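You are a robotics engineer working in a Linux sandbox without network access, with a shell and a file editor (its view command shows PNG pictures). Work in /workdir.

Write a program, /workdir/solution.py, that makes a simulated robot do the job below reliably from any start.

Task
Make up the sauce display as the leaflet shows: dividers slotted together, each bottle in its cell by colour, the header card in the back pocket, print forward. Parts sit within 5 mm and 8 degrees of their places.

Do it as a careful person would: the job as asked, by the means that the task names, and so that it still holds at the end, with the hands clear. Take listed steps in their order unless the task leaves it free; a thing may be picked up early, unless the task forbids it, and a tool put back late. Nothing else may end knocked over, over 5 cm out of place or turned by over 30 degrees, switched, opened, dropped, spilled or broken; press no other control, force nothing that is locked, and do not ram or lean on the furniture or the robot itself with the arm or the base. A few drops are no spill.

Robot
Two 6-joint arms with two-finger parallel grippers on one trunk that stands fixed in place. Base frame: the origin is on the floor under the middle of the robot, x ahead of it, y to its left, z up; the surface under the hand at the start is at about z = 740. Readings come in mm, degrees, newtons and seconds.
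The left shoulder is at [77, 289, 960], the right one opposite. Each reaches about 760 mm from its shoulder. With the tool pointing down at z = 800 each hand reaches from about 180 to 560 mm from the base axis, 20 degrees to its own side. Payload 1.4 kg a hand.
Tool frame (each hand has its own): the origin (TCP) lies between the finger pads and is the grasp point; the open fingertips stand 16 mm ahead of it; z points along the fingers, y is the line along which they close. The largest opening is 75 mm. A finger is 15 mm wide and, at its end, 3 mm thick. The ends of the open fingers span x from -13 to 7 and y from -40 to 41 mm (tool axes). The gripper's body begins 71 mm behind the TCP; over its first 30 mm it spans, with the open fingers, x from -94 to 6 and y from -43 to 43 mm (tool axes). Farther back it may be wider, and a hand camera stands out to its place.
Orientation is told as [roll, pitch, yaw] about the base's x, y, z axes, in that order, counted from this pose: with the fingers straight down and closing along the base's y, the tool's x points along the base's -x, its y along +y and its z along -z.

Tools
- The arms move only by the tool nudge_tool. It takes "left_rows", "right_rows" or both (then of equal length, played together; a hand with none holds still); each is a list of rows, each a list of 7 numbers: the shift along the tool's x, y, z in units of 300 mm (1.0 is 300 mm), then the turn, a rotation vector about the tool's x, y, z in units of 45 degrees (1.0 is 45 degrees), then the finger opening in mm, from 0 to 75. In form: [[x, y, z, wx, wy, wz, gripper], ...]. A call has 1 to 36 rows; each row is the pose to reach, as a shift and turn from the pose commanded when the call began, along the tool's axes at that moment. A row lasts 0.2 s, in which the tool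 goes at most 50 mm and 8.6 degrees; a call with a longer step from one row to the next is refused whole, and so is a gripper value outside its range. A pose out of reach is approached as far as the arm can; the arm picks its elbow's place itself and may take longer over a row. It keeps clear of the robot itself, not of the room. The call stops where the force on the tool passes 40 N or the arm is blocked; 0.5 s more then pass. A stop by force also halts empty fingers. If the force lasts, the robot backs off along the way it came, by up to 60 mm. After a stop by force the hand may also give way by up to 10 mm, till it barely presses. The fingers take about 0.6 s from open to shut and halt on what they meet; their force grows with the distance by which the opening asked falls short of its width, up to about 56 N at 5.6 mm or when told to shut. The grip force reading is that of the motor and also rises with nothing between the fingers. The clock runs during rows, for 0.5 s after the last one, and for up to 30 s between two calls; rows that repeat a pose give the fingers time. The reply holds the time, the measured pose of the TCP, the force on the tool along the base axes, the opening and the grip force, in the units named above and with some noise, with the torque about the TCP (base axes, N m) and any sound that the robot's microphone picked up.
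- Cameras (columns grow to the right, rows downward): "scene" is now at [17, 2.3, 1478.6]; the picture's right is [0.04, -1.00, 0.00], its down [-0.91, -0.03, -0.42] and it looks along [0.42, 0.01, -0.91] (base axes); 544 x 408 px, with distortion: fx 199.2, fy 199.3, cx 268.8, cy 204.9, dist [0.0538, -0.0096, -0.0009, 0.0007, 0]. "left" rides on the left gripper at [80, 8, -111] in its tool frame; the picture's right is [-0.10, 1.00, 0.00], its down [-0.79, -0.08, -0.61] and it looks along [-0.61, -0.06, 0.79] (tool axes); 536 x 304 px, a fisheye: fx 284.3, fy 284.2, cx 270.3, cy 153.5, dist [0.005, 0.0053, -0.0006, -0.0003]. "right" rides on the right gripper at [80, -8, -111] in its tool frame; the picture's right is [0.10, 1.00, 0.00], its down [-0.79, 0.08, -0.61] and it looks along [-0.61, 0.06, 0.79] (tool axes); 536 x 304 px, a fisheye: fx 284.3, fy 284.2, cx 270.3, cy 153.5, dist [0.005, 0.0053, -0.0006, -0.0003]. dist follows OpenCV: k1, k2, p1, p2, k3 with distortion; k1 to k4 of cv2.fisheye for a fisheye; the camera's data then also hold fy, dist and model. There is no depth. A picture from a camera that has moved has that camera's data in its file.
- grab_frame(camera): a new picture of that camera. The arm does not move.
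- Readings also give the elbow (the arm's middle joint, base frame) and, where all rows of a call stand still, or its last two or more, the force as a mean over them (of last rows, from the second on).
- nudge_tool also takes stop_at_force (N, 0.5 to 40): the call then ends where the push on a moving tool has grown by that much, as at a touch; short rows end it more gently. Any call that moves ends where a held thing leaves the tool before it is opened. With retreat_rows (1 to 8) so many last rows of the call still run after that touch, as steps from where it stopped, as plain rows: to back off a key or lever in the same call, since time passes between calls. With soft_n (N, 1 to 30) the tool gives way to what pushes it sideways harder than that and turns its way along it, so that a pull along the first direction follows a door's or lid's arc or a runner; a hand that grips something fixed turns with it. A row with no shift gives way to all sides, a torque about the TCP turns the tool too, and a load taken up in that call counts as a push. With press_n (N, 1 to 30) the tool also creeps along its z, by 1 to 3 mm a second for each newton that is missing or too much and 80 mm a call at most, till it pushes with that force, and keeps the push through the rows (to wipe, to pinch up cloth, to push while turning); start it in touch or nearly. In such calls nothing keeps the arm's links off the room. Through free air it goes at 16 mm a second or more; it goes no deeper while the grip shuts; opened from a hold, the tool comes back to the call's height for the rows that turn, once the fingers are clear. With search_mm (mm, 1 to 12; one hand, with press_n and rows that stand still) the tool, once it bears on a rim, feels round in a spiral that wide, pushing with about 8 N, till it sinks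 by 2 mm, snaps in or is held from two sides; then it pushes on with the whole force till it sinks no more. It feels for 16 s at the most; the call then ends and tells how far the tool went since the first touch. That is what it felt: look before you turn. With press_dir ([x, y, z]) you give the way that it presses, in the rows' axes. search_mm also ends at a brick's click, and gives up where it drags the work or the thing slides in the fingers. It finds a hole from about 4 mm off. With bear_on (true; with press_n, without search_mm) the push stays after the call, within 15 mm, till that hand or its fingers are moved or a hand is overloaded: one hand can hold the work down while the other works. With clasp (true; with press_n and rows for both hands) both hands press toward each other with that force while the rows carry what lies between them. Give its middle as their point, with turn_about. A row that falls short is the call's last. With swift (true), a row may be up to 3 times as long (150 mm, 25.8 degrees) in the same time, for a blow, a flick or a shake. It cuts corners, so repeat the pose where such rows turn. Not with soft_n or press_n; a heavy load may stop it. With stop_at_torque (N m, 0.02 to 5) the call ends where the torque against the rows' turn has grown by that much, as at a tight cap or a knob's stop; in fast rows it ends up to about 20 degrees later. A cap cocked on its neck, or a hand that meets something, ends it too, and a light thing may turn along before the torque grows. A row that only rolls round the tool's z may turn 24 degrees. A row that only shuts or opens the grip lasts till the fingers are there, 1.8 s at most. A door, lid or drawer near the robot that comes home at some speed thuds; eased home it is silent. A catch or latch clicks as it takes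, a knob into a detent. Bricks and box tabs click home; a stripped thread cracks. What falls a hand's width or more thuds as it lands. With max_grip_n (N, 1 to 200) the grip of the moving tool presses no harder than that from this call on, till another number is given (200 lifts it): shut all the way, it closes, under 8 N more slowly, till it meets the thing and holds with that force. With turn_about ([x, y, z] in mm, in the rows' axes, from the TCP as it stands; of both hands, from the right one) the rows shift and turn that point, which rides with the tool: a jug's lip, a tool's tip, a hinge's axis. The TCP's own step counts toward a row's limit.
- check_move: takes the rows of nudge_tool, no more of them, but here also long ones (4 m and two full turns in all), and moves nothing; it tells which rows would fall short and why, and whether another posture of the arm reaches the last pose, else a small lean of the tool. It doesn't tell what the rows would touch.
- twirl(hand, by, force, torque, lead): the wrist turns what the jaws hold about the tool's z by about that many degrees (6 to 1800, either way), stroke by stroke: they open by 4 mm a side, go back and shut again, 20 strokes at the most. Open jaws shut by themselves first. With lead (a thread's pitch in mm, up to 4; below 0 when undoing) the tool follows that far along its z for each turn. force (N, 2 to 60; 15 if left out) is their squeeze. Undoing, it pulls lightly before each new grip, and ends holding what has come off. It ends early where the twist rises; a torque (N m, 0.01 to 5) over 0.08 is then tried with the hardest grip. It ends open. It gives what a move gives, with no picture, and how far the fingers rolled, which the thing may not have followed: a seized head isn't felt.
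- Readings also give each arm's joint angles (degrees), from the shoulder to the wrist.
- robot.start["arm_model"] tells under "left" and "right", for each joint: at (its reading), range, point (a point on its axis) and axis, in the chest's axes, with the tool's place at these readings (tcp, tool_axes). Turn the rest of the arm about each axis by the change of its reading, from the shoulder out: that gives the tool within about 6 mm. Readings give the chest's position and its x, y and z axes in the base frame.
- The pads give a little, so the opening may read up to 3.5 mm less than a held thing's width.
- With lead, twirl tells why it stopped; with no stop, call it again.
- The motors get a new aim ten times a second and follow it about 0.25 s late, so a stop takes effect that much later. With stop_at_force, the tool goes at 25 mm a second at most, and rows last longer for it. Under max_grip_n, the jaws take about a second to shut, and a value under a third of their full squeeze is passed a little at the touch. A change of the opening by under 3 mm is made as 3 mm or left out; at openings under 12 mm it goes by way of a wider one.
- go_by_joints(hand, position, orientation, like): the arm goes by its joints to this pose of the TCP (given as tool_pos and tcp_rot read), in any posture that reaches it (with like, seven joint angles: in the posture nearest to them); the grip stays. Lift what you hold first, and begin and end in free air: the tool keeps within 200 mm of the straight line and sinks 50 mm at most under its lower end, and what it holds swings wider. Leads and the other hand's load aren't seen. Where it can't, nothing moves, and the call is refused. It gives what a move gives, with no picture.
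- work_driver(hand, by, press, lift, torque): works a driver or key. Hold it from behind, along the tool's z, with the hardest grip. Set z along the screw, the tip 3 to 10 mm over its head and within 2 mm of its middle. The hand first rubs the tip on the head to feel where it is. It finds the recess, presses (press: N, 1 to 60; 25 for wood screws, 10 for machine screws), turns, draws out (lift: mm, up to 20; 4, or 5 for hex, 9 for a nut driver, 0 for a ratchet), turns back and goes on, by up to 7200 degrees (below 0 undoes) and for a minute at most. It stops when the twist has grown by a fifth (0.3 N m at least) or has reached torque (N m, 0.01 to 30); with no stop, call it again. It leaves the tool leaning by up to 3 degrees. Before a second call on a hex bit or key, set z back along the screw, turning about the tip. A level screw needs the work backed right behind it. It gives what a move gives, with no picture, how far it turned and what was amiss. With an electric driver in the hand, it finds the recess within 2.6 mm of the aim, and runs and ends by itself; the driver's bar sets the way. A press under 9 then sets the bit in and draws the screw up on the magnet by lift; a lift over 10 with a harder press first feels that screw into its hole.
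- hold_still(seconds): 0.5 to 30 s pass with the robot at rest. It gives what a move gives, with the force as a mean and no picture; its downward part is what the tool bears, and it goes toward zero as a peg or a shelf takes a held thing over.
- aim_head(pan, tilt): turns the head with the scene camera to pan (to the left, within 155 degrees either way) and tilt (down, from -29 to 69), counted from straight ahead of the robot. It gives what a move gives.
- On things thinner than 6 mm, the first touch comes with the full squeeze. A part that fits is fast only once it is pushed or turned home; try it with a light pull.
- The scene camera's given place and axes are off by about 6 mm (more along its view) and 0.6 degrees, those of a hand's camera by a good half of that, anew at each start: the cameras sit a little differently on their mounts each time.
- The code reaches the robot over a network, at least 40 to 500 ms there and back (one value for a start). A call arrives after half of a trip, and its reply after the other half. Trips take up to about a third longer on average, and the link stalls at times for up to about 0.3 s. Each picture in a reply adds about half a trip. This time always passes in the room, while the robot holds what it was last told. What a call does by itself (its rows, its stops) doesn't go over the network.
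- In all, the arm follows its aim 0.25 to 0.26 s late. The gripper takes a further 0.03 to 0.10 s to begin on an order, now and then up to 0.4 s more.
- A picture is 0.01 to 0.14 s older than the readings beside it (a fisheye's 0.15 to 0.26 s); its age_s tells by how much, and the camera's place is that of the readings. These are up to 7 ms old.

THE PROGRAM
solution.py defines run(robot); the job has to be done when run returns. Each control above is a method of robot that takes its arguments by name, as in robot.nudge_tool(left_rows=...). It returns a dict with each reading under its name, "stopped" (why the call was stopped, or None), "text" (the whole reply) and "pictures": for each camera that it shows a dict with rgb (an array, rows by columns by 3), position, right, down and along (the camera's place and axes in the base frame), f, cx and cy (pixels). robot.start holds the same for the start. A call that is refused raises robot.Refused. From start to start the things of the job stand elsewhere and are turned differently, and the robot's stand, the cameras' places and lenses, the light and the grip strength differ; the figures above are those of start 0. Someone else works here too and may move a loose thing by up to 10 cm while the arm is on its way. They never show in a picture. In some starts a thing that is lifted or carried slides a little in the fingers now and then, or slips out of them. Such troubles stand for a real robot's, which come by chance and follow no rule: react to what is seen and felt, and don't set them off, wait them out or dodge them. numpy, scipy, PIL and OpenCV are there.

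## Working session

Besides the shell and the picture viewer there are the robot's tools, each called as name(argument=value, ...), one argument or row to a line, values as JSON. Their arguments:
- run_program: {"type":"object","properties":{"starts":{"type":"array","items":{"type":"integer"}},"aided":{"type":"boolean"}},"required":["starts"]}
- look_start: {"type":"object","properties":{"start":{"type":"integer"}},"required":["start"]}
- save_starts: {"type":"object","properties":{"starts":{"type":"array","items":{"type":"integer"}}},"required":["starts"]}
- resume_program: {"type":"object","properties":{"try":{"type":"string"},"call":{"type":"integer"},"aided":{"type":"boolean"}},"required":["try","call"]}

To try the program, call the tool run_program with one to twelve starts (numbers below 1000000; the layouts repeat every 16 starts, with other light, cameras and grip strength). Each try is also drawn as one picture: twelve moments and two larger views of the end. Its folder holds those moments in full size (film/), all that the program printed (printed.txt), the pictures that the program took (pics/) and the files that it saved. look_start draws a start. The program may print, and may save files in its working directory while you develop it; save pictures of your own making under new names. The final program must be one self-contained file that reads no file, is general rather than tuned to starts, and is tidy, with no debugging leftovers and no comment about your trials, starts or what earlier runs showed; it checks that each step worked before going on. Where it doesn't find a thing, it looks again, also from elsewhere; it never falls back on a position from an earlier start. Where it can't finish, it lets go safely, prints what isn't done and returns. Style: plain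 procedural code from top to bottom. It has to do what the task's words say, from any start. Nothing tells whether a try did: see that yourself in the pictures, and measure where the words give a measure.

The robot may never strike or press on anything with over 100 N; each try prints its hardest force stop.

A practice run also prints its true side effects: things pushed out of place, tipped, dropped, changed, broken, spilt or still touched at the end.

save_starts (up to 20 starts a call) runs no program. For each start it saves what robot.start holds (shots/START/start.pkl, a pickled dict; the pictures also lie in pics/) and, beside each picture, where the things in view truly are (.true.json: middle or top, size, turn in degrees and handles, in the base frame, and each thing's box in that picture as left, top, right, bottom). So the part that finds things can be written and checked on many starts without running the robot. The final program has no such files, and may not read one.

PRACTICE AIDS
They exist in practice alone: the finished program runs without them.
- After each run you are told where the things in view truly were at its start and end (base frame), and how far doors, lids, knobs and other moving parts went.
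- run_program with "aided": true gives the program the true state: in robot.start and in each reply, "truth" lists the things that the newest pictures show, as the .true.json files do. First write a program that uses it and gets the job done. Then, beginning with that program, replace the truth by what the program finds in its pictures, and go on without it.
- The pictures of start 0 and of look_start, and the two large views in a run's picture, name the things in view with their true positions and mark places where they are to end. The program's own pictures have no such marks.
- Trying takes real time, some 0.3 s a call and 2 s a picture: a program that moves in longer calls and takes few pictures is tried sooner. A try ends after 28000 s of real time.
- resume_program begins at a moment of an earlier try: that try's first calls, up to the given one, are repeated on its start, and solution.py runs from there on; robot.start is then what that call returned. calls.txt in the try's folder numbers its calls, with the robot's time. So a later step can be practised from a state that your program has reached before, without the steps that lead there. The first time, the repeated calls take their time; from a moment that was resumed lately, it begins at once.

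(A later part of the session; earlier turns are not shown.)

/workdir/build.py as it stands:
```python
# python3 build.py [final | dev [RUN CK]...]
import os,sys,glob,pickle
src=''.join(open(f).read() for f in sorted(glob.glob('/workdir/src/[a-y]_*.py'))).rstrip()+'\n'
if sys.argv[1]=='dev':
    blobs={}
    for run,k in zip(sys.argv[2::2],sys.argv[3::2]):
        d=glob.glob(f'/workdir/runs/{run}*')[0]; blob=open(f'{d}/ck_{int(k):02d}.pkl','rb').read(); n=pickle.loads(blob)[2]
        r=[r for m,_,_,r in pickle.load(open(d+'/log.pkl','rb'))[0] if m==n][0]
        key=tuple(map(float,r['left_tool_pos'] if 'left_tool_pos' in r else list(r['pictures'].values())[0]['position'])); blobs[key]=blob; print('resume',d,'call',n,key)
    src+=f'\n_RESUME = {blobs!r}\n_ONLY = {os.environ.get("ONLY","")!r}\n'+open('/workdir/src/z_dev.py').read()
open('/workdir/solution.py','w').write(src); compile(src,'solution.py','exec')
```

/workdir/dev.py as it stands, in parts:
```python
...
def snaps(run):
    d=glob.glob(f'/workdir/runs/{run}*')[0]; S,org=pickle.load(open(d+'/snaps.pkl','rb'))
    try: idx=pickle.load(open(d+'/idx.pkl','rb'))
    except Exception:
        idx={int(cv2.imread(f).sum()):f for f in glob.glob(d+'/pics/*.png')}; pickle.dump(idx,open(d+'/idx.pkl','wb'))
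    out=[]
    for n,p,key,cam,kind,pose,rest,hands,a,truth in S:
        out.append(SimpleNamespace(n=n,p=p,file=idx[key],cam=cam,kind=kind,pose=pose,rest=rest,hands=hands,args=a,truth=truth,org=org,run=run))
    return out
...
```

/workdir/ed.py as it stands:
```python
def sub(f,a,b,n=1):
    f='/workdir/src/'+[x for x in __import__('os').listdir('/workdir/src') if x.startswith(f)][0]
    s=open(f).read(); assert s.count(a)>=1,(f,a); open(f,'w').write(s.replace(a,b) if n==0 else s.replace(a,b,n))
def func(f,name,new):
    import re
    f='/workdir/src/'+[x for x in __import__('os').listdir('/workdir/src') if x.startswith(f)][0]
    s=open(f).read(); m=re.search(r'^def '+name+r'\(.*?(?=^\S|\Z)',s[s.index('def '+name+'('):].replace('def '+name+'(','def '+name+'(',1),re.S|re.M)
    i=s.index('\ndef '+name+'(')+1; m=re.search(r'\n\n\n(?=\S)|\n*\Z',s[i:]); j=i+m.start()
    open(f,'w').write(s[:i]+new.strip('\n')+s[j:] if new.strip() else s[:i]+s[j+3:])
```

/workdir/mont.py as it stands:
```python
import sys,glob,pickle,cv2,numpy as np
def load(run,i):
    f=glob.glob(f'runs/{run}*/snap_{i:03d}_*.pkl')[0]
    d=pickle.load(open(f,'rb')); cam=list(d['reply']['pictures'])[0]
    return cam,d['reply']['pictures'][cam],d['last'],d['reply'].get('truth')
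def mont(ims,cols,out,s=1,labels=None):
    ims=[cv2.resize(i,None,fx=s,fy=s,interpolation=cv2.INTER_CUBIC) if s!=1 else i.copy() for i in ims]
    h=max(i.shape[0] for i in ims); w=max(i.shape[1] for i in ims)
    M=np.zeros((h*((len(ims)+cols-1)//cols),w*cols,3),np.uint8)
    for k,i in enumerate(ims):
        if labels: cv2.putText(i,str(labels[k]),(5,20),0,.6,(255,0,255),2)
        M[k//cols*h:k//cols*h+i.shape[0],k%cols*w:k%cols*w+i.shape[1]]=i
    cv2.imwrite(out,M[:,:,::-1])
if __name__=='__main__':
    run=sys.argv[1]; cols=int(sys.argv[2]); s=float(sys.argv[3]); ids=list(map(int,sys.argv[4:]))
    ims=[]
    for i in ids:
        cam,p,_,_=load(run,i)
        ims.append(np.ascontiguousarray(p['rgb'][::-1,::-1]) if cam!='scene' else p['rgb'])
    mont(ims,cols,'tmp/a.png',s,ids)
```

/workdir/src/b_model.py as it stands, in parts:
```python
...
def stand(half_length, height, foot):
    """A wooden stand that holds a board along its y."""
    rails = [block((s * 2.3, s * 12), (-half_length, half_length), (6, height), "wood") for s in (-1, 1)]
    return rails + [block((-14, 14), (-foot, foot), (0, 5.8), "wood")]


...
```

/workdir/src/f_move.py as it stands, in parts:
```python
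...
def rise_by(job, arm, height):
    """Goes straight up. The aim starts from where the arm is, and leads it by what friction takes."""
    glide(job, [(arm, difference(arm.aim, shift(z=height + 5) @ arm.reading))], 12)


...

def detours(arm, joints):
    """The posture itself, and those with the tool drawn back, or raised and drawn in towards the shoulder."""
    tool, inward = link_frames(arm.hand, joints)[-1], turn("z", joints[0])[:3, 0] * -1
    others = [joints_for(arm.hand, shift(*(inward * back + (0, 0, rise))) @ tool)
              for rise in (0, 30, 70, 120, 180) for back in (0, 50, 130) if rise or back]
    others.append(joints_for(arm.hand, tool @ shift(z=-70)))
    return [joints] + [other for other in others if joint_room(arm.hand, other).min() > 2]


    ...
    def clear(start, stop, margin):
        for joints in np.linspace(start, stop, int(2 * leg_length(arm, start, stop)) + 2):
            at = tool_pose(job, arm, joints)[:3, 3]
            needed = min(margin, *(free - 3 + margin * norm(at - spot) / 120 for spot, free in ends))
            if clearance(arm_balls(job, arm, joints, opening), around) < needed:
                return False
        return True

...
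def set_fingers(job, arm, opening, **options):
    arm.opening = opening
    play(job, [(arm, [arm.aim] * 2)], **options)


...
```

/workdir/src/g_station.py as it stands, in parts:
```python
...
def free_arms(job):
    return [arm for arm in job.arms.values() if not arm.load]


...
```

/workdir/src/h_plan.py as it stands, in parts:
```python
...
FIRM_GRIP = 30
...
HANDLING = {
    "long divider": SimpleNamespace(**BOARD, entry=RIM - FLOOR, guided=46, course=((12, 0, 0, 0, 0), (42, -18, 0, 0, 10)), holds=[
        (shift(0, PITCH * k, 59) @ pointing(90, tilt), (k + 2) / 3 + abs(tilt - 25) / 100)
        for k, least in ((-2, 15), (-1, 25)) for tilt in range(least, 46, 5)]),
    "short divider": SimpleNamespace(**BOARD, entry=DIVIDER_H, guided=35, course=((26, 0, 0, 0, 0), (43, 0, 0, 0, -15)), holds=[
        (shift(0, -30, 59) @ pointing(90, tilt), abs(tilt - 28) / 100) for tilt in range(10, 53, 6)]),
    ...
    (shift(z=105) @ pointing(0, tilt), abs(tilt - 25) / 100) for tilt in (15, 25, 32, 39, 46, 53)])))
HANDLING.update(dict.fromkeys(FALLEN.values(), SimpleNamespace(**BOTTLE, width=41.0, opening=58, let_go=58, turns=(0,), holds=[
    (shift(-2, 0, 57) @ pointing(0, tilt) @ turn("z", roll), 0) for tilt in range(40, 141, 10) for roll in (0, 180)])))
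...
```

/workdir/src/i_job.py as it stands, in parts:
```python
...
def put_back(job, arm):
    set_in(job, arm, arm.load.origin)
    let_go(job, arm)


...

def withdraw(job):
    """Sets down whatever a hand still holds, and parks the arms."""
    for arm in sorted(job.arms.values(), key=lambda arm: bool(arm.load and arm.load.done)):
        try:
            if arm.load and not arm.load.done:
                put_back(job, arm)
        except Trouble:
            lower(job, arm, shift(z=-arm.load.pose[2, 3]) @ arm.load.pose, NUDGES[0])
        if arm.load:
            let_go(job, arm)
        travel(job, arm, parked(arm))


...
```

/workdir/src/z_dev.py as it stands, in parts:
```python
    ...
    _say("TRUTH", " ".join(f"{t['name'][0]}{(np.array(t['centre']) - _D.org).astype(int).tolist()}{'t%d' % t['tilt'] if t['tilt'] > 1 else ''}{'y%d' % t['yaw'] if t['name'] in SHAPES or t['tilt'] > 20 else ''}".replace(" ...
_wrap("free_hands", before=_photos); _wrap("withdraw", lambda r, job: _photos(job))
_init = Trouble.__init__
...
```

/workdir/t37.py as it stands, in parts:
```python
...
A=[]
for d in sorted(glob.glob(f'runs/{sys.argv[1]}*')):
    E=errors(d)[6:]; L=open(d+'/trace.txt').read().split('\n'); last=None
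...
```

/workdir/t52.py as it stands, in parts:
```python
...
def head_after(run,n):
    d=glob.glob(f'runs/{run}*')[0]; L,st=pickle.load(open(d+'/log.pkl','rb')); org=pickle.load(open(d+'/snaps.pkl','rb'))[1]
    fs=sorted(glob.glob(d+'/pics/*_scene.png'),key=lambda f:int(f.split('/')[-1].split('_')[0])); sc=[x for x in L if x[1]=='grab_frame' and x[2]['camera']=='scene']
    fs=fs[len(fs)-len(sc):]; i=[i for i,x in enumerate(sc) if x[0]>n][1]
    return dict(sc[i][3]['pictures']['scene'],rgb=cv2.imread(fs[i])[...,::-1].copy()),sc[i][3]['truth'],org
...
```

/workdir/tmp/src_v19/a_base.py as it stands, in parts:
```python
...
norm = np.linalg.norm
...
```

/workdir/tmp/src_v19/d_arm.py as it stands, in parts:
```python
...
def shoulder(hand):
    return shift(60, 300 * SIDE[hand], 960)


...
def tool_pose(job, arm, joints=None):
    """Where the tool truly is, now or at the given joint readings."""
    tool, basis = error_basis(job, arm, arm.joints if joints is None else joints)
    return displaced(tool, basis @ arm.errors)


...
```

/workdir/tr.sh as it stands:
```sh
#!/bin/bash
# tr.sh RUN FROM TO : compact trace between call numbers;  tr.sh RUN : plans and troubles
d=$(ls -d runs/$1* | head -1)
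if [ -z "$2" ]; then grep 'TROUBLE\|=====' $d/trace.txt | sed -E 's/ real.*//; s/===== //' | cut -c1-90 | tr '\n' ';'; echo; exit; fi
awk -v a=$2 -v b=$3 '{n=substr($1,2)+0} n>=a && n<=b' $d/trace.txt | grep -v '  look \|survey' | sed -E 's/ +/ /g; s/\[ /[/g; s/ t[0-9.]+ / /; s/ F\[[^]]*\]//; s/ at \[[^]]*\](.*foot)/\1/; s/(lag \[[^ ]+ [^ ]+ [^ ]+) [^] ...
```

run_program(
  starts=[16,19,22,25],
  aided=true,
)

```text
start 16: the program ran to its end; ended at 1243 s after 678 calls; force stops 0; side effects: show bottle5 is still touched; picture: runs/022_start16/film.png
truly, at the start (base frame, mm): long divider middle [335.0, 0.0, 780.0], turned -90.0 degrees; short divider middle [560.0, 250.0, 780.0], turned 0.0 degrees; short divider middle [560.0, 195.0, 780.0], turned 0.0 degrees; short divider middle [560.0, -195.0, 780.0], turned 0.0 degrees; short divider middle [560.0, -250.0, 780.0], turned 0.0 degrees; header card middle [590.0, 0.0, 838.0], turned -90.0 degrees; red sauce bottle middle [296.0, 321.0, 796.0], turned 138.0 degrees; red sauce bottle middle [453.0, 165.0, 796.0], turned -80.0 degrees; green sauce bottle middle [330.0, 227.0, 796.0], turned 64.0 degrees; green sauce bottle middle [504.0, 392.0, 796.0], turned -19.0 degrees; yellow sauce bottle middle [360.0, -342.0, 796.0], turned 110.0 degrees; yellow sauce bottle middle [468.0, 279.0, 796.0], turned -118.0 degrees; green sauce bottle middle [454.0, -191.0, 796.0], turned -95.0 degrees; green sauce bottle middle [568.0, -394.0, 796.0], turned -22.0 degrees; red sauce bottle middle [358.0, -215.0, 796.0], turned -60.0 degrees; red sauce bottle middle [444.0, -329.0, 796.0], turned 129.0 degrees
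truly, at the end (base frame, mm): long divider middle [465.0, -1.0, 784.0], turned -90.0 degrees; short divider middle [465.0, 22.0, 784.0], turned 0.0 degrees; short divider middle [465.0, 69.0, 784.0], turned 0.0 degrees; short divider middle [465.0, -24.0, 784.0], turned 0.0 degrees; short divider middle [465.0, -72.0, 784.0], turned 0.0 degrees; header card middle [590.0, 0.0, 838.0], turned -90.0 degrees; red sauce bottle middle [296.0, 321.0, 796.0], turned 138.0 degrees; red sauce bottle middle [490.0, 94.0, 806.0], turned -95.0 degrees; green sauce bottle middle [330.0, 227.0, 796.0], turned 64.0 degrees; green sauce bottle middle [488.0, 46.0, 806.0], turned -60.0 degrees; yellow sauce bottle middle [490.0, 0.0, 806.0], turned 151.0 degrees; yellow sauce bottle middle [200.0, 526.0, 1016.0], turned -55.0 degrees; green sauce bottle middle [454.0, -191.0, 796.0], turned -95.0 degrees; green sauce bottle middle [490.0, -49.0, 806.0], turned 50.0 degrees; red sauce bottle middle [358.0, -215.0, 796.0], turned -60.0 degrees; red sauce bottle middle [489.0, -94.0, 806.0], turned 175.0 degrees
yellow: dev drop
green: dev drop
red: a move ended early: stopped in row 5 (right hand): the held thing left the tool; the commanded pose is now the measured one
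yellow: the fingers missed the part
yellow: the fingers missed the part
yellow: the fingers missed the part
yellow: the fingers missed the part
yellow: the fingers missed the part
yellow: the fingers missed the part
Stopped: too many mishaps. Not in the tray: yellow, green, green, red, red, header card

start 19: the program ran to its end; ended at 1504 s after 776 calls; force stops 0; side effects: show bottle6 is still touched; picture: runs/022_start19/film.png
truly, at the start (base frame, mm): long divider middle [385.0, 100.0, 780.0], turned -90.0 degrees; short divider middle [610.0, 350.0, 780.0], turned 0.0 degrees; short divider middle [610.0, 295.0, 780.0], turned 0.0 degrees; short divider middle [610.0, -95.0, 780.0], turned 0.0 degrees; short divider middle [610.0, -150.0, 780.0], turned 0.0 degrees; header card middle [640.0, 100.0, 838.0], turned -90.0 degrees; red sauce bottle middle [358.0, 383.0, 796.0], turned -121.0 degrees; red sauce bottle middle [487.0, 266.0, 796.0], turned -109.0 degrees; green sauce bottle middle [404.0, 256.0, 796.0], turned 77.0 degrees; green sauce bottle middle [459.0, 457.0, 796.0], turned -17.0 degrees; yellow sauce bottle middle [381.0, -260.0, 796.0], turned 24.0 degrees; yellow sauce bottle middle [501.0, 379.0, 796.0], turned -45.0 degrees; green sauce bottle middle [500.0, -79.0, 796.0], turned 88.0 degrees; green sauce bottle middle [479.0, -307.0, 796.0], turned 4.0 degrees; red sauce bottle middle [390.0, -120.0, 796.0], turned -98.0 degrees; red sauce bottle middle [534.0, -205.0, 796.0], turned -21.0 degrees
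truly, at the end (base frame, mm): long divider middle [515.0, 99.0, 784.0], turned -90.0 degrees; short divider middle [515.0, 122.0, 784.0], turned -1.0 degrees; short divider middle [515.0, 170.0, 784.0], turned 0.0 degrees; short divider middle [515.0, 28.0, 784.0], turned 1.0 degrees; short divider middle [515.0, 75.0, 784.0], turned 2.0 degrees; header card middle [640.0, 100.0, 838.0], turned -90.0 degrees; red sauce bottle middle [537.0, 193.0, 806.0], turned 164.0 degrees; red sauce bottle middle [531.0, 276.0, 760.0], turned -103.0 degrees; green sauce bottle middle [490.0, 146.0, 806.0], turned 62.0 degrees; green sauce bottle middle [536.0, 146.0, 806.0], turned -77.0 degrees; yellow sauce bottle middle [491.0, 100.0, 806.0], turned 69.0 degrees; yellow sauce bottle middle [540.0, 98.0, 806.0], turned -90.0 degrees; green sauce bottle middle [204.0, -520.0, 1012.0], turned 64.0 degrees; green sauce bottle middle [541.0, 54.0, 806.0], turned 19.0 degrees; red sauce bottle middle [541.0, 6.0, 806.0], turned -82.0 degrees; red sauce bottle middle [505.0, -184.0, 796.0], turned -21.0 degrees
green: dev drop
red: dev drop
red: dev drop
green: the fingers missed the part
green: the fingers missed the part
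green: the fingers missed the part
green: the fingers missed the part
green: the fingers missed the part
green: the fingers missed the part
Stopped: too many mishaps. Not in the tray: green, red, red, header card

start 22: the program ran to its end; ended at 1845 s after 931 calls; force stops 0; side effects: show bottle3 is still touched; picture: runs/022_start22/film.png
truly, at the start (base frame, mm): long divider middle [435.0, 0.0, 780.0], turned -90.0 degrees; short divider middle [660.0, 250.0, 780.0], turned 0.0 degrees; short divider middle [660.0, 195.0, 780.0], turned 0.0 degrees; short divider middle [660.0, -195.0, 780.0], turned 0.0 degrees; short divider middle [660.0, -250.0, 780.0], turned 0.0 degrees; header card middle [690.0, 0.0, 838.0], turned -90.0 degrees; red sauce bottle middle [394.0, 303.0, 796.0], turned 53.0 degrees; red sauce bottle middle [533.0, 164.0, 796.0], turned -80.0 degrees; green sauce bottle middle [467.0, 169.0, 796.0], turned -64.0 degrees; green sauce bottle middle [534.0, 402.0, 796.0], turned -70.0 degrees; yellow sauce bottle middle [393.0, -307.0, 796.0], turned 13.0 degrees; yellow sauce bottle middle [523.0, 241.0, 796.0], turned -94.0 degrees; green sauce bottle middle [530.0, -181.0, 796.0], turned -136.0 degrees; green sauce bottle middle [522.0, -366.0, 796.0], turned -136.0 degrees; red sauce bottle middle [418.0, -226.0, 796.0], turned -121.0 degrees; red sauce bottle middle [517.0, -302.0, 796.0], turned 90.0 degrees
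truly, at the end (base frame, mm): long divider middle [566.0, 1.0, 784.0], turned -90.0 degrees; short divider middle [566.0, 25.0, 784.0], turned 0.0 degrees; short divider middle [566.0, 72.0, 784.0], turned -5.0 degrees; short divider middle [566.0, -22.0, 784.0], turned 0.0 degrees; short divider middle [566.0, -70.0, 784.0], turned 0.0 degrees; header card middle [690.0, 0.0, 838.0], turned -90.0 degrees; red sauce bottle middle [394.0, 303.0, 796.0], turned 53.0 degrees; red sauce bottle middle [589.0, 95.0, 806.0], turned -110.0 degrees; green sauce bottle middle [588.0, 48.0, 806.0], turned -80.0 degrees; green sauce bottle middle [198.0, 527.0, 1015.0], turned -63.0 degrees; yellow sauce bottle middle [542.0, 2.0, 806.0], turned 73.0 degrees; yellow sauce bottle middle [590.0, 0.0, 806.0], turned -47.0 degrees; green sauce bottle middle [590.0, -46.0, 806.0], turned -58.0 degrees; green sauce bottle middle [541.0, 51.0, 806.0], turned -106.0 degrees; red sauce bottle middle [590.0, -96.0, 806.0], turned -31.0 degrees; red sauce bottle middle [517.0, -302.0, 796.0], turned 90.0 degrees
green: dev drop
green: dev drop
green: the fingers missed the part
green: the fingers missed the part
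green: the fingers missed the part
green: the fingers missed the part
green: the fingers missed the part
green: the fingers missed the part
Stopped: too many mishaps. Not in the tray: green, red, red, header card

start 25: the program ran to its end; ended at 1500 s after 919 calls; force stops 0; side effects: none; picture: runs/022_start25/film.png
truly, at the start (base frame, mm): long divider middle [385.0, -50.0, 780.0], turned -90.0 degrees; short divider middle [610.0, 200.0, 780.0], turned 0.0 degrees; short divider middle [610.0, 145.0, 780.0], turned 0.0 degrees; short divider middle [610.0, -245.0, 780.0], turned 0.0 degrees; short divider middle [610.0, -300.0, 780.0], turned 0.0 degrees; header card middle [640.0, -50.0, 838.0], turned -90.0 degrees; red sauce bottle middle [447.0, 126.0, 796.0], turned -101.0 degrees; red sauce bottle middle [521.0, 143.0, 796.0], turned 114.0 degrees; green sauce bottle middle [351.0, 147.0, 796.0], turned 131.0 degrees; green sauce bottle middle [406.0, 244.0, 796.0], turned 118.0 degrees; yellow sauce bottle middle [456.0, -406.0, 796.0], turned 62.0 degrees; yellow sauce bottle middle [548.0, 239.0, 796.0], turned -91.0 degrees; green sauce bottle middle [485.0, -256.0, 796.0], turned -57.0 degrees; green sauce bottle middle [591.0, -354.0, 796.0], turned -120.0 degrees; red sauce bottle middle [395.0, -239.0, 796.0], turned -179.0 degrees; red sauce bottle middle [421.0, -327.0, 796.0], turned -104.0 degrees
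truly, at the end (base frame, mm): long divider middle [515.0, -50.0, 784.0], turned -90.0 degrees; short divider middle [515.0, -26.0, 784.0], turned 3.0 degrees; short divider middle [515.0, 21.0, 784.0], turned 0.0 degrees; short divider middle [515.0, -121.0, 784.0], turned 0.0 degrees; short divider middle [515.0, -73.0, 784.0], turned 0.0 degrees; header card middle [565.0, -50.0, 842.0], turned -90.0 degrees; red sauce bottle middle [540.0, 46.0, 806.0], turned -175.0 degrees; red sauce bottle middle [492.0, 45.0, 806.0], turned 114.0 degrees; green sauce bottle middle [491.0, -5.0, 806.0], turned 145.0 degrees; green sauce bottle middle [539.0, -3.0, 806.0], turned 102.0 degrees; yellow sauce bottle middle [541.0, -50.0, 806.0], turned 88.0 degrees; yellow sauce bottle middle [492.0, -49.0, 806.0], turned -60.0 degrees; green sauce bottle middle [491.0, -97.0, 806.0], turned -44.0 degrees; green sauce bottle middle [539.0, -97.0, 806.0], turned -74.0 degrees; red sauce bottle middle [539.0, -146.0, 806.0], turned -104.0 degrees; red sauce bottle middle [491.0, -144.0, 806.0], turned 165.0 degrees
yellow: dev drop
green: dev drop
red: dev drop
```

```bash
cd /workdir; for s in 16 19 22 25; do echo == $s; grep -h "sought\|righting\|TROUBLE\|plan fallen" runs/022_start$s/trace.txt | sed -E 's/ +/ /g' | cut -c1-170 | head -14; done; n=$(grep -m1 "missed" runs/022_start16/trace.txt | sed -E 's/\[([0-9]+)\].*/\1/'); W=170 ./tr.sh 022_start16 $((n-10)) $((n+22))
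```

```text
== 16
[278] TROUBLE dev drop
[288] sought yellow fallen yellow [ 25.3 337.5 20.6] [ 1. 0.3 -0. ] est-true [0.3 0.5 0.6] tilt 90 yaw 105.0
[348] TROUBLE dev drop
[360] sought green green [ 69.8 391.3 55.9] [0. 0. 1.] est-true [-0.2 -0.7 -0.1] tilt 0 yaw 15.0
[499] TROUBLE a move ended early: stopped in row 5 (right hand): the held thing left the tool; the commanded pose is now the measured one
[509] sought red red [ -24.3 -324.4 56. ] [-0. 0. 1.] est-true [ 0.7 0.6 -0. ] tilt 0 yaw 130.0
[554] righting [-72.5 375. 20.5] [-0.5 0.9 0. ] [-0. 0. -1.]
[554] plan fallen yellow left cost 2.46 hold [-2. 0. 57.] tilt 90 angle 0 skew 0 part [-28.9 323.5 20.6] seat [-72.5 375. 20.5]
[565] TROUBLE the fingers missed the part
[576] sought yellow fallen yellow [ 24.5 296.2 20.4] [ 1. -0.1 -0. ] est-true [0.5 0.2 0.4] tilt 90 yaw -93.0
[579] righting [ 27.5 375. 20.5] [-0.5 0.9 0. ] [-0. 0. -1.]
[579] plan fallen yellow left cost 2.72 hold [-2. 0. 57.] tilt 90 angle 0 skew 0 part [-31.4 299.1 20.5] seat [ 27.5 375. 20.5]
[587] TROUBLE the fingers missed the part
[597] sought yellow fallen yellow [ 24.3 296.1 20.5] [ 1. -0.1 -0. ] est-true [0.3 0.1 0.5] tilt 90 yaw -93.0
== 19
[364] TROUBLE dev drop
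[374] sought green fallen green [-114.8 -153.9 20.5] [-1. 0.2 -0. ] est-true [0.2 1.1 0.5] tilt 90 yaw 80.0
[433] TROUBLE dev drop
[443] sought red fallen red [ 17.3 176. 20.5] [ 1. -0.2 -0. ] est-true [ 1.3 -0. 0.5] tilt 90 yaw -103.0
[503] TROUBLE dev drop
[515] sought red red [ -10. -283.6 56. ] [ 0. -0. 1.] est-true [-0. 0.4 0. ] tilt 0 yaw -21.0
[644] righting [-110. -440. 0.] [0. 0. 1.] [0. 1. 0.]
[644] plan fallen green right cost 1.47 hold [-2. 0. 57.] tilt 40 angle 0 skew 0 part [ -59.6 -163.3 20.5] seat [-110. -440. 0.]
[653] TROUBLE the fingers missed the part
[666] sought green fallen green [-114.9 -152.1 20.4] [-1. 0.2 -0. ] est-true [-0.9 0.9 0.4] tilt 90 yaw 80.0
[669] righting [ -60. -380. 0.] [0. 0. 1.] [0. 1. 0.]
[669] plan fallen green right cost 1.62 hold [-2. 0. 57.] tilt 50 angle 0 skew 0 part [ -59.7 -161.1 20.4] seat [ -60. -380. 0.]
[678] TROUBLE the fingers missed the part
[689] sought green fallen green [-114.8 -152.4 20.4] [-1. 0.2 0. ] est-true [-0.8 0.6 0.4] tilt 90 yaw 80.0
== 22
[484] TROUBLE dev drop
[494] sought green fallen green [ -0.5 409.9 20.4] [ 1. 0.2 -0. ] est-true [ 0.5 -0.1 0.4] tilt 90 yaw -76.0
[554] TROUBLE dev drop
[564] sought green green [ -6.4 -201. 55.9] [ 0. -0. 1.] est-true [-0.4 -0. -0.1] tilt 0 yaw -137.0
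[812] righting [-72.5 375. 20.5] [-0.5 0.9 0. ] [-0. 0. -1.]
[812] plan fallen green left cost 3.11 hold [-2. 0. 57.] tilt 110 angle 0 skew 0 part [-54.9 396.6 20.5] seat [-72.5 375. 20.5]
[820] TROUBLE the fingers missed the part
[830] sought green fallen green [ -1.4 409. 20.4] [ 1. 0.2 -0. ] est-true [-0.4 0. 0.4] tilt 90 yaw -77.0
[833] righting [-72.5 375. 20.5] [-0.5 0.9 0. ] [-0. 0. -1.]
[833] plan fallen green left cost 3.19 hold [-2. 0. 57.] tilt 110 angle 0 skew 0 part [-55.9 396. 20.5] seat [-72.5 375. 20.5]
[841] TROUBLE the fingers missed the part
[851] sought green fallen green [ -1.4 408.3 20.4] [ 1. 0.2 -0. ] est-true [-0.4 0.3 0.4] tilt 90 yaw -77.0
[854] righting [-72.5 375. 20.5] [-0.5 0.9 0. ] [-0. 0. -1.]
[854] plan fallen green left cost 3.14 hold [-2. 0. 57.] tilt 110 angle 0 skew 0 part [-56. 395.9 20.5] seat [-72.5 375. 20.5]
== 25
[305] TROUBLE dev drop
[315] sought yellow yellow [ -88.3 -362.1 56.1] [ 0. -0. 1.] est-true [ 0.7 -0.1 0.1] tilt 0 yaw 58.0
[375] TROUBLE dev drop
[385] sought green green [-79.4 283.1 56. ] [-0. 0. 1.] est-true [ 0.6 -0.9 0. ] tilt 0 yaw 118.0
[529] TROUBLE dev drop
[539] sought red fallen red [ -61.3 -266.3 20.4] [ 0.9 0.4 -0. ] est-true [1.7 0.7 0.4] tilt 90 yaw -69.0
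[748] righting [ -45. -402.5 20.5] [-0.9 -0.5 0. ] [-0. -0. -1.]
[748] plan fallen red right cost 3.18 hold [-2. 0. 57.] tilt 80 angle 0 skew 0 part [-113.5 -286.5 20.4] seat [ -45. -402.5 20.5]
[777] righting [-110. -320. 0.] [0. 0. 1.] [-0. -1. 0.]
[777] plan fallen red right cost 1.58 hold [-2. 0. 57.] tilt 40 angle 0 skew 0 part [ -46.1 -401.8 20. ] seat [-110. -320. 0.]
[556] R n37 at [-50.3 113.7 252.9] lag [-1.9 0.9 -1.8] gap 75.0 
[556] -- take
[557] L n19 at [22.7 339.6 86.4] lag [3.6 -1.9 -3.8] gap 57.4 
[558] part fallen yellow NO L90/0.24 foot [-28.9 323.5 20.6] up [55.5 14.4] yaw 105 e [1.3 41.5 0.6] tilt 90 yaw -92.0
[559] part fallen yellow R131/0.92 foot [-31.9 299.4 20.4] up [57.2 -2.3] yaw 88 e [0.1 1.1 0.4] tilt 90 yaw -92.0
[560] L n7 at [27.2 297.5 56.6] lag [1.5 -2.6 -4.2] gap 57.4 
[561] part fallen yellow L137/0.86 foot [-32. 298.7 20.5] up [57.3 -2.2] yaw 88 e [-0.1 0.5 0.4] tilt 90 yaw -92.0
[562] L n4 at [25.2 296.6 36. ] lag [1.1 -2.8 -4.] gap 57.4 
[563] L n3 at [25. 296.6 29. ] lag [1. -2.9 -4.7] gap 57.4 
[564] L n3 at [22.9 296.1 20.9] lag [3. -2.5 -3.2] gap 57.4 
[565] L n2 at [24. 296.4 19.7] lag [1.9 -2.8 -2.] gap 38.7 
[565] TROUBLE the fingers missed the part
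[568] TRUTH l[0,-1,44]y-90 s[0,22,44]y0 s[0,69,44]y0 s[0,-24,44]y0 s[0,-72,44]y0 h[125,0,98]y-90 r[-169,321,56] r[25,94,66] g[-135,227,56] g[23,46,66] y[25,0,66] y[24,296
[569] L n2 at [22.9 296.5 19.1] lag [3. -2.9 -1.4] gap 53.7 
[570] L n6 at [20.7 298.9 57.7] lag [2.1 -2.6 1.3] gap 53.7 
[571] L n20 at [-264.2 527.9 282. ] lag [-0. -2.8 -2.7] gap 53.7 
[573] R n37 at [-261.3 -519.5 276.8] lag [-0.9 0.4 -0.3] gap 75.0 
[574] -- look_round
[575] L n15 at [-36.6 402.7 162.6] lag [2.8 -3.1 -3.1] gap 74.7 
[576] part yellow L133/0.27 L171/0.88 foot [-31.4 299.1 20.5] up [57.2 -2.9] yaw 87 e [0.5 0.2 0.4] tilt 90 yaw -93.0
[576] sought yellow fallen yellow [24.5 296.2 20.4] [1. -0.1 -0. ] e [0.5 0.2 0.4] tilt 90 yaw -93.0
[577] L n15 at [-263.5 525.9 279.9] lag [-0.8 -0.7 -0.5] gap 74.7 
[578] R n3 at [-261.4 -519.3 276.7] lag [-0.8 0.2 -0.2] gap 75.0 
[579] righting [27.5 375. 20.5] [-0.5 0.9 0. ] [-0. 0. -1.]
[579] plan fallen yellow left cost 2.72 hold [-2. 0. 57.] tilt 90 angle 0 skew 0 part [-31.4 299.1 20.5] seat [27.5 375. 20.5]
[579] -- watch
[579] -- take
[580] L n20 at [22.3 298.5 85. ] lag [3.2 -2.3 -2.6] gap 59.7 
[581] part fallen yellow L130/0.89 foot [-32.2 299. 20.5] up [57.2 -2.8] yaw 87 e [-0.3 0.3 0.4] tilt 90 yaw -93.0
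[582] L n4 at [26.9 296.4 58.3] lag [1. -2.5 -4.5] gap 59.7 
[583] part fallen yellow L132/0.86 foot [-32.2 299.2 20.5] up [57.2 -2.8] yaw 87 e [-0.2 0.4 0.4] tilt 90 yaw -93.0
[584] L n4 at [22.8 296.3 35.1] lag [2.9 -2.5 -3.3] gap 59.7 
[585] L n3 at [27. 296.2 29.3] lag [0.7 -2.3 -4.3] gap 59.7 
[586] L n3 at [24.5 296.7 22.1] lag [0.9 -2.6 -4.1] gap 59.7 
[587] L n2 at [24.1 296.5 20.2] lag [1.3 -2.4 -2.2] gap 38.7 
[587] TROUBLE the fingers missed the part
```

```bash
cd /workdir; cat > t56.py <<'E'
from dev import *
for d in sorted(glob.glob(f'runs/{sys.argv[1]}*')):
    L,st=pickle.load(open(d+'/log.pkl','rb')); org=pickle.load(open(d+'/snaps.pkl','rb'))[1]; last={}; clock=0; s=''
    for n,name,k,r in L:
        clock=r.get('clock',clock)
        for t in r.get('truth') or []:
            if 'bottle' in t['name'] and t['tilt']>80 and t['centre'][2]<765:
                c=(np.array(t['centre'])-org)[:2]; key=t['name'][0]
                if key not in last or norm(c-last[key])>2.5: s+=f' {key}{n}/{clock:.0f}s{c.astype(int).tolist()}y{t["yaw"]:.0f}'.replace(', ',','); last[key]=c
    print(d[5:],s)
E
python3 t56.py 022; python3 t56.py 021
```

```text
022_start16  y276/408s[31,314]y105 y277/409s[25,337]y105 y346/524s[24,296]y-92
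022_start19  g362/590s[-115,-155]y80 r431/721s[17,179]y-101 r432/722s[16,176]y-103 g747/1424s[-114,-151]y81
022_start22  g482/821s[-1,410]y-76 g862/1635s[-1,407]y-78
022_start25  r527/836s[-63,-267]y-69 r770/1250s[-97,-426]y121 r785/1299s[-94,-428]y120
021_start104  r142/214s[20,246]y-119
021_start106 
021_start110  r95/164s[-156,358]y99
021_start17  g751/1082s[-320,225]y99
021_start70  g194/275s[35,-372]y-95 g852/1092s[-115,-174]y-94 g852/1092s[35,-372]y-95 g853/1092s[-115,-174]y-94 g853/1092s[35,-372]y-95 g854/1092s[-115,-174]y-94 g854/1092s[35,-372]y-95 g855/1092s[-115,-174]y-94 g855/1092s[35,-372]y-95 g856/1094s[-115,-174]y-94 g856/1094s[35,-372]y-95 g857/1096s[-115,-174]y-94 g857/1096s[35,-372]y-95 g858/1097s[-115,-174]y-94 g858/1097s[35,-372]y-95 g859/1102s[-115,-174]y-94 g859/1102s[35,-372]y-95 g860/1102s[-115,-174]y-94 g860/1102s[35,-372]y-95 g861/1110s[-115,-174]y-94 g861/1110s[35,-372]y-95 g862/1110s[-115,-174]y-94 g862/1110s[35,-372]y-95 g863/1112s[-115,-174]y-94 g863/1112s[35,-372]y-95 g864/1112s[-115,-174]y-94 g864/1112s[35,-372]y-95 g865/1113s[-115,-174]y-94 g865/1113s[35,-372]y-95 g866/1114s[-115,-174]y-94 g866/1114s[35,-372]y-95 g867/1115s[-115,-174]y-94 g867/1115s[35,-372]y-95 g868/1118s[-115,-174]y-94 g868/1118s[35,-372]y-95 g869/1120s[-115,-174]y-94 g869/1120s[35,-372]y-95 g870/1120s[-115,-174]y-94 g870/1120s[35,-372]y-95 g871/1120s[-115,-174]y-94 g871/1120s[35,-372]y-95 g872/1122s[-115,-174]y-94 g872/1122s[35,-372]y-95 g873/1124s[-115,-174]y-94 g873/1124s[35,-372]y-95 g874/1124s[-115,-174]y-94 g874/1124s[35,-372]y-95 g875/1124s[-115,-174]y-94 g875/1124s[35,-372]y-95 g876/1126s[-115,-174]y-94 g876/1126s[35,-372]y-95 g877/1126s[-115,-174]y-94 g877/1126s[35,-372]y-95 g878/1126s[-115,-174]y-94 g878/1126s[35,-372]y-95 g879/1128s[-115,-174]y-94 g879/1128s[35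,-372]y-95 g880/1129s[-115,-174]y-94 g880/1129s[35,-372]y-95 g881/1130s[-115,-174]y-94 g881/1130s[35,-372]y-95 g882/1132s[-115,-174]y-94 g882/1132s[35,-372]y-95 g883/1133s[-115,-174]y-94 g883/1133s[35,-372]y-95 g884/1134s[-115,-174]y-94 g884/1134s[35,-372]y-95 g885/1136s[-115,-174]y-94 g885/1136s[35,-372]y-95 g886/1138s[-115,-174]y-94 g886/1138s[35,-372]y-95 g887/1138s[-115,-174]y-94 g887/1138s[35,-372]y-95 g888/1140s[-115,-174]y-94 g888/1140s[35,-372]y-95 g889/1140s[-115,-174]y-94 g889/1140s[35,-372]y-95 g890/1142s[-115,-174]y-94 g890/1142s[35,-372]y-95 g891/1143s[-115,-174]y-94 g891/1143s[35,-372]y-95 g892/1144s[-115,-174]y-94 g892/1144s[35,-372]y-95 g893/1147s[-115,-174]y-94 g893/1147s[35,-372]y-95 g894/1149s[-115,-174]y-94 g894/1149s[35,-372]y-95 g895/1149s[-115,-174]y-94 g895/1149s[35,-372]y-95 g896/1149s[-115,-174]y-94 g896/1149s[35,-372]y-95 g897/1151s[-115,-174]y-94 g897/1151s[35,-372]y-95 g898/1153s[-115,-174]y-94 g898/1153s[35,-372]y-95 g899/1153s[-115,-174]y-94 g899/1153s[35,-372]y-95 g900/1153s[-115,-174]y-94 g900/1153s[35,-372]y-95 g901/1155s[-115,-174]y-94 g901/1155s[35,-372]y-95 g902/1155s[-115,-174]y-94 g902/1155s[35,-372]y-95 g903/1155s[-115,-174]y-94 g903/1155s[35,-372]y-95 g904/1157s[-115,-174]y-94 g904/1157s[35,-372]y-95 g905/1158s[-115,-174]y-94 g905/1158s[35,-372]y-95 g906/1159s[-115,-174]y-94 g906/1159s[35,-372]y-95 g907/1161s[-115,-174]y-94 g907/1161s[35,-372]y-95 g908/1162s[-115,-174]y-94 g908/1162s[35,-372]y-95 g909/1164s[-115,-174]y-94 g909/1164s[35,-372]y-95 g910/1170s[-115,-174]y-94 g910/1170s[35,-372]y-95 g911/1175s[-115,-174]y-94 g911/1175s[35,-372]y-95 g912/1177s[-115,-174]y-94 g912/1177s[35,-372]y-95 g913/1177s[-115,-174]y-94 g913/1177s[35,-372]y-95 g914/1177s[-115,-174]y-94 g914/1177s[35,-372]y-95 g915/1177s[-115,-174]y-94 g915/1177s[35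,-372]y-95 g916/1177s[-115,-174]y-94 g916/1177s[35,-372]y-95 g917/1177s[-115,-174]y-94 g917/1177s[35,-372]y-95 g918/1178s[-115,-174]y-94 g918/1178s[35,-372]y-95 g919/1180s[-115,-174]y-94 g919/1180s[35,-372]y-95 g920/1181s[-115,-174]y-94 g920/1181s[35,-372]y-95 g921/1186s[-115,-174]y-94 g921/1186s[35,-372]y-95 g922/1186s[-115,-174]y-94 g922/1186s[35,-372]y-95 g923/1194s[-115,-174]y-94 g923/1194s[35,-372]y-95 g924/1195s[-115,-174]y-94 g924/1195s[35,-372]y-95 g925/1195s[-115,-174]y-94 g925/1195s[35,-372]y-95 g926/1195s[-115,-174]y-94 g926/1195s[35,-372]y-95 g927/1195s[-115,-174]y-94 g927/1195s[35,-372]y-95 g928/1195s[-115,-174]y-94 g928/1195s[35,-372]y-95 g929/1195s[-115,-174]y-94 g929/1195s[35,-372]y-95 g930/1197s[-115,-174]y-94 g930/1197s[35,-372]y-95 g931/1199s[-115,-174]y-94 g931/1199s[35,-372]y-95 g932/1200s[-115,-174]y-94 g932/1200s[35,-372]y-95 g933/1205s[-115,-174]y-94 g933/1205s[35,-372]y-95 g934/1205s[-115,-174]y-94 g934/1205s[35,-372]y-95 g935/1212s[-115,-174]y-94 g935/1212s[35,-372]y-95 g936/1212s[-115,-174]y-94 g936/1212s[35,-372]y-95 g937/1212s[-115,-174]y-94 g937/1212s[35,-372]y-95 g938/1212s[-115,-174]y-94 g938/1212s[35,-372]y-95 g939/1212s[-115,-174]y-94 g939/1212s[35,-372]y-95 g940/1212s[-115,-174]y-94 g940/1212s[35,-372]y-95 g941/1214s[-115,-174]y-94 g941/1214s[35,-372]y-95 g942/1216s[-115,-174]y-94 g942/1216s[35,-372]y-95 g943/1217s[-115,-174]y-94 g943/1217s[35,-372]y-95 g944/1222s[-115,-174]y-94 g944/1222s[35,-372]y-95 g945/1222s[-115,-174]y-94 g945/1222s[35,-372]y-95 g946/1230s[-115,-174]y-94 g946/1230s[35,-372]y-95 g947/1230s[-115,-174]y-94 g947/1230s[35,-372]y-95 g948/1230s[-115,-174]y-94 g948/1230s[35,-372]y-95 g949/1230s[-115,-174]y-94 g949/1230s[35,-372]y-95 g950/1230s[-115,-174]y-94 g950/1230s[35,-372]y-95 g951/1230s[-115,-174]y-94 g951/1230s[35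,-372]y-95 g952/1232s[-115,-174]y-94 g952/1232s[35,-372]y-95 g953/1234s[-115,-174]y-94 g953/1234s[35,-372]y-95 g954/1235s[-115,-174]y-94 g954/1235s[35,-372]y-95 g955/1240s[-115,-174]y-94 g955/1240s[35,-372]y-95 g956/1240s[-115,-174]y-94 g956/1240s[35,-372]y-95 g957/1242s[-115,-174]y-94 g957/1242s[35,-372]y-95 g958/1244s[-115,-174]y-94 g958/1244s[35,-372]y-95 g959/1244s[-115,-174]y-94 g959/1244s[35,-372]y-95 g960/1244s[-115,-174]y-94 g960/1244s[35,-372]y-95 g961/1244s[-115,-174]y-94 g961/1244s[35,-372]y-95
021_start94 
021_start97 
```

```bash
cd /workdir; cat > e5.py <<'E'
from ed import *
sub('h','width=41.0, opening=58','width=39.0, opening=58')
func('i','free_hands','''
def check_hands(job):
    """Finds out which hands still hold something. The others are opened and lifted clear."""
    for arm in job.arms.values():
        if arm.load and arm.gap < HANDLING[arm.load.kind].width / 3:
            arm.load = None
        if arm.load:
            set_fingers(job, arm, 0, max_grip_n=FIRM_GRIP)
    for arm in free_arms(job):
        if arm.opening == 0 or tool_pose(job, arm)[2, 3] < 200:
            set_fingers(job, arm, max(arm.opening, min(arm.gap + 15, 62)))
            rise_by(job, arm, 35)


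def free_hands(job):
    """Puts a part that is still held back where it came from. The header card stays in the hand,
    as one hand does not reach its stand."""
    check_hands(job)
    for arm in job.arms.values():
        if arm.load and not arm.load.done and arm.load.kind != "header card":
            put_back(job, arm)
''')
sub('i','''    try:
        withdraw(job)''','''    try:
        if steps:
            check_hands(job)
        withdraw(job)''')
sub('f','''def detours(arm, joints):
    """The posture itself, and those with the tool drawn back, or raised and drawn in towards the shoulder."""''','''def detours(arm, joints):
    """The posture itself, and those with the tool drawn back, or raised and moved to or from the shoulder."""''')
sub('f','for back in (0, 50, 130) if rise or back]','for back in (0, -60, 50, 130) if rise or back]')
E
python3 e5.py; ONLY=DROP python3 build.py dev
```

```text
(no output)
```

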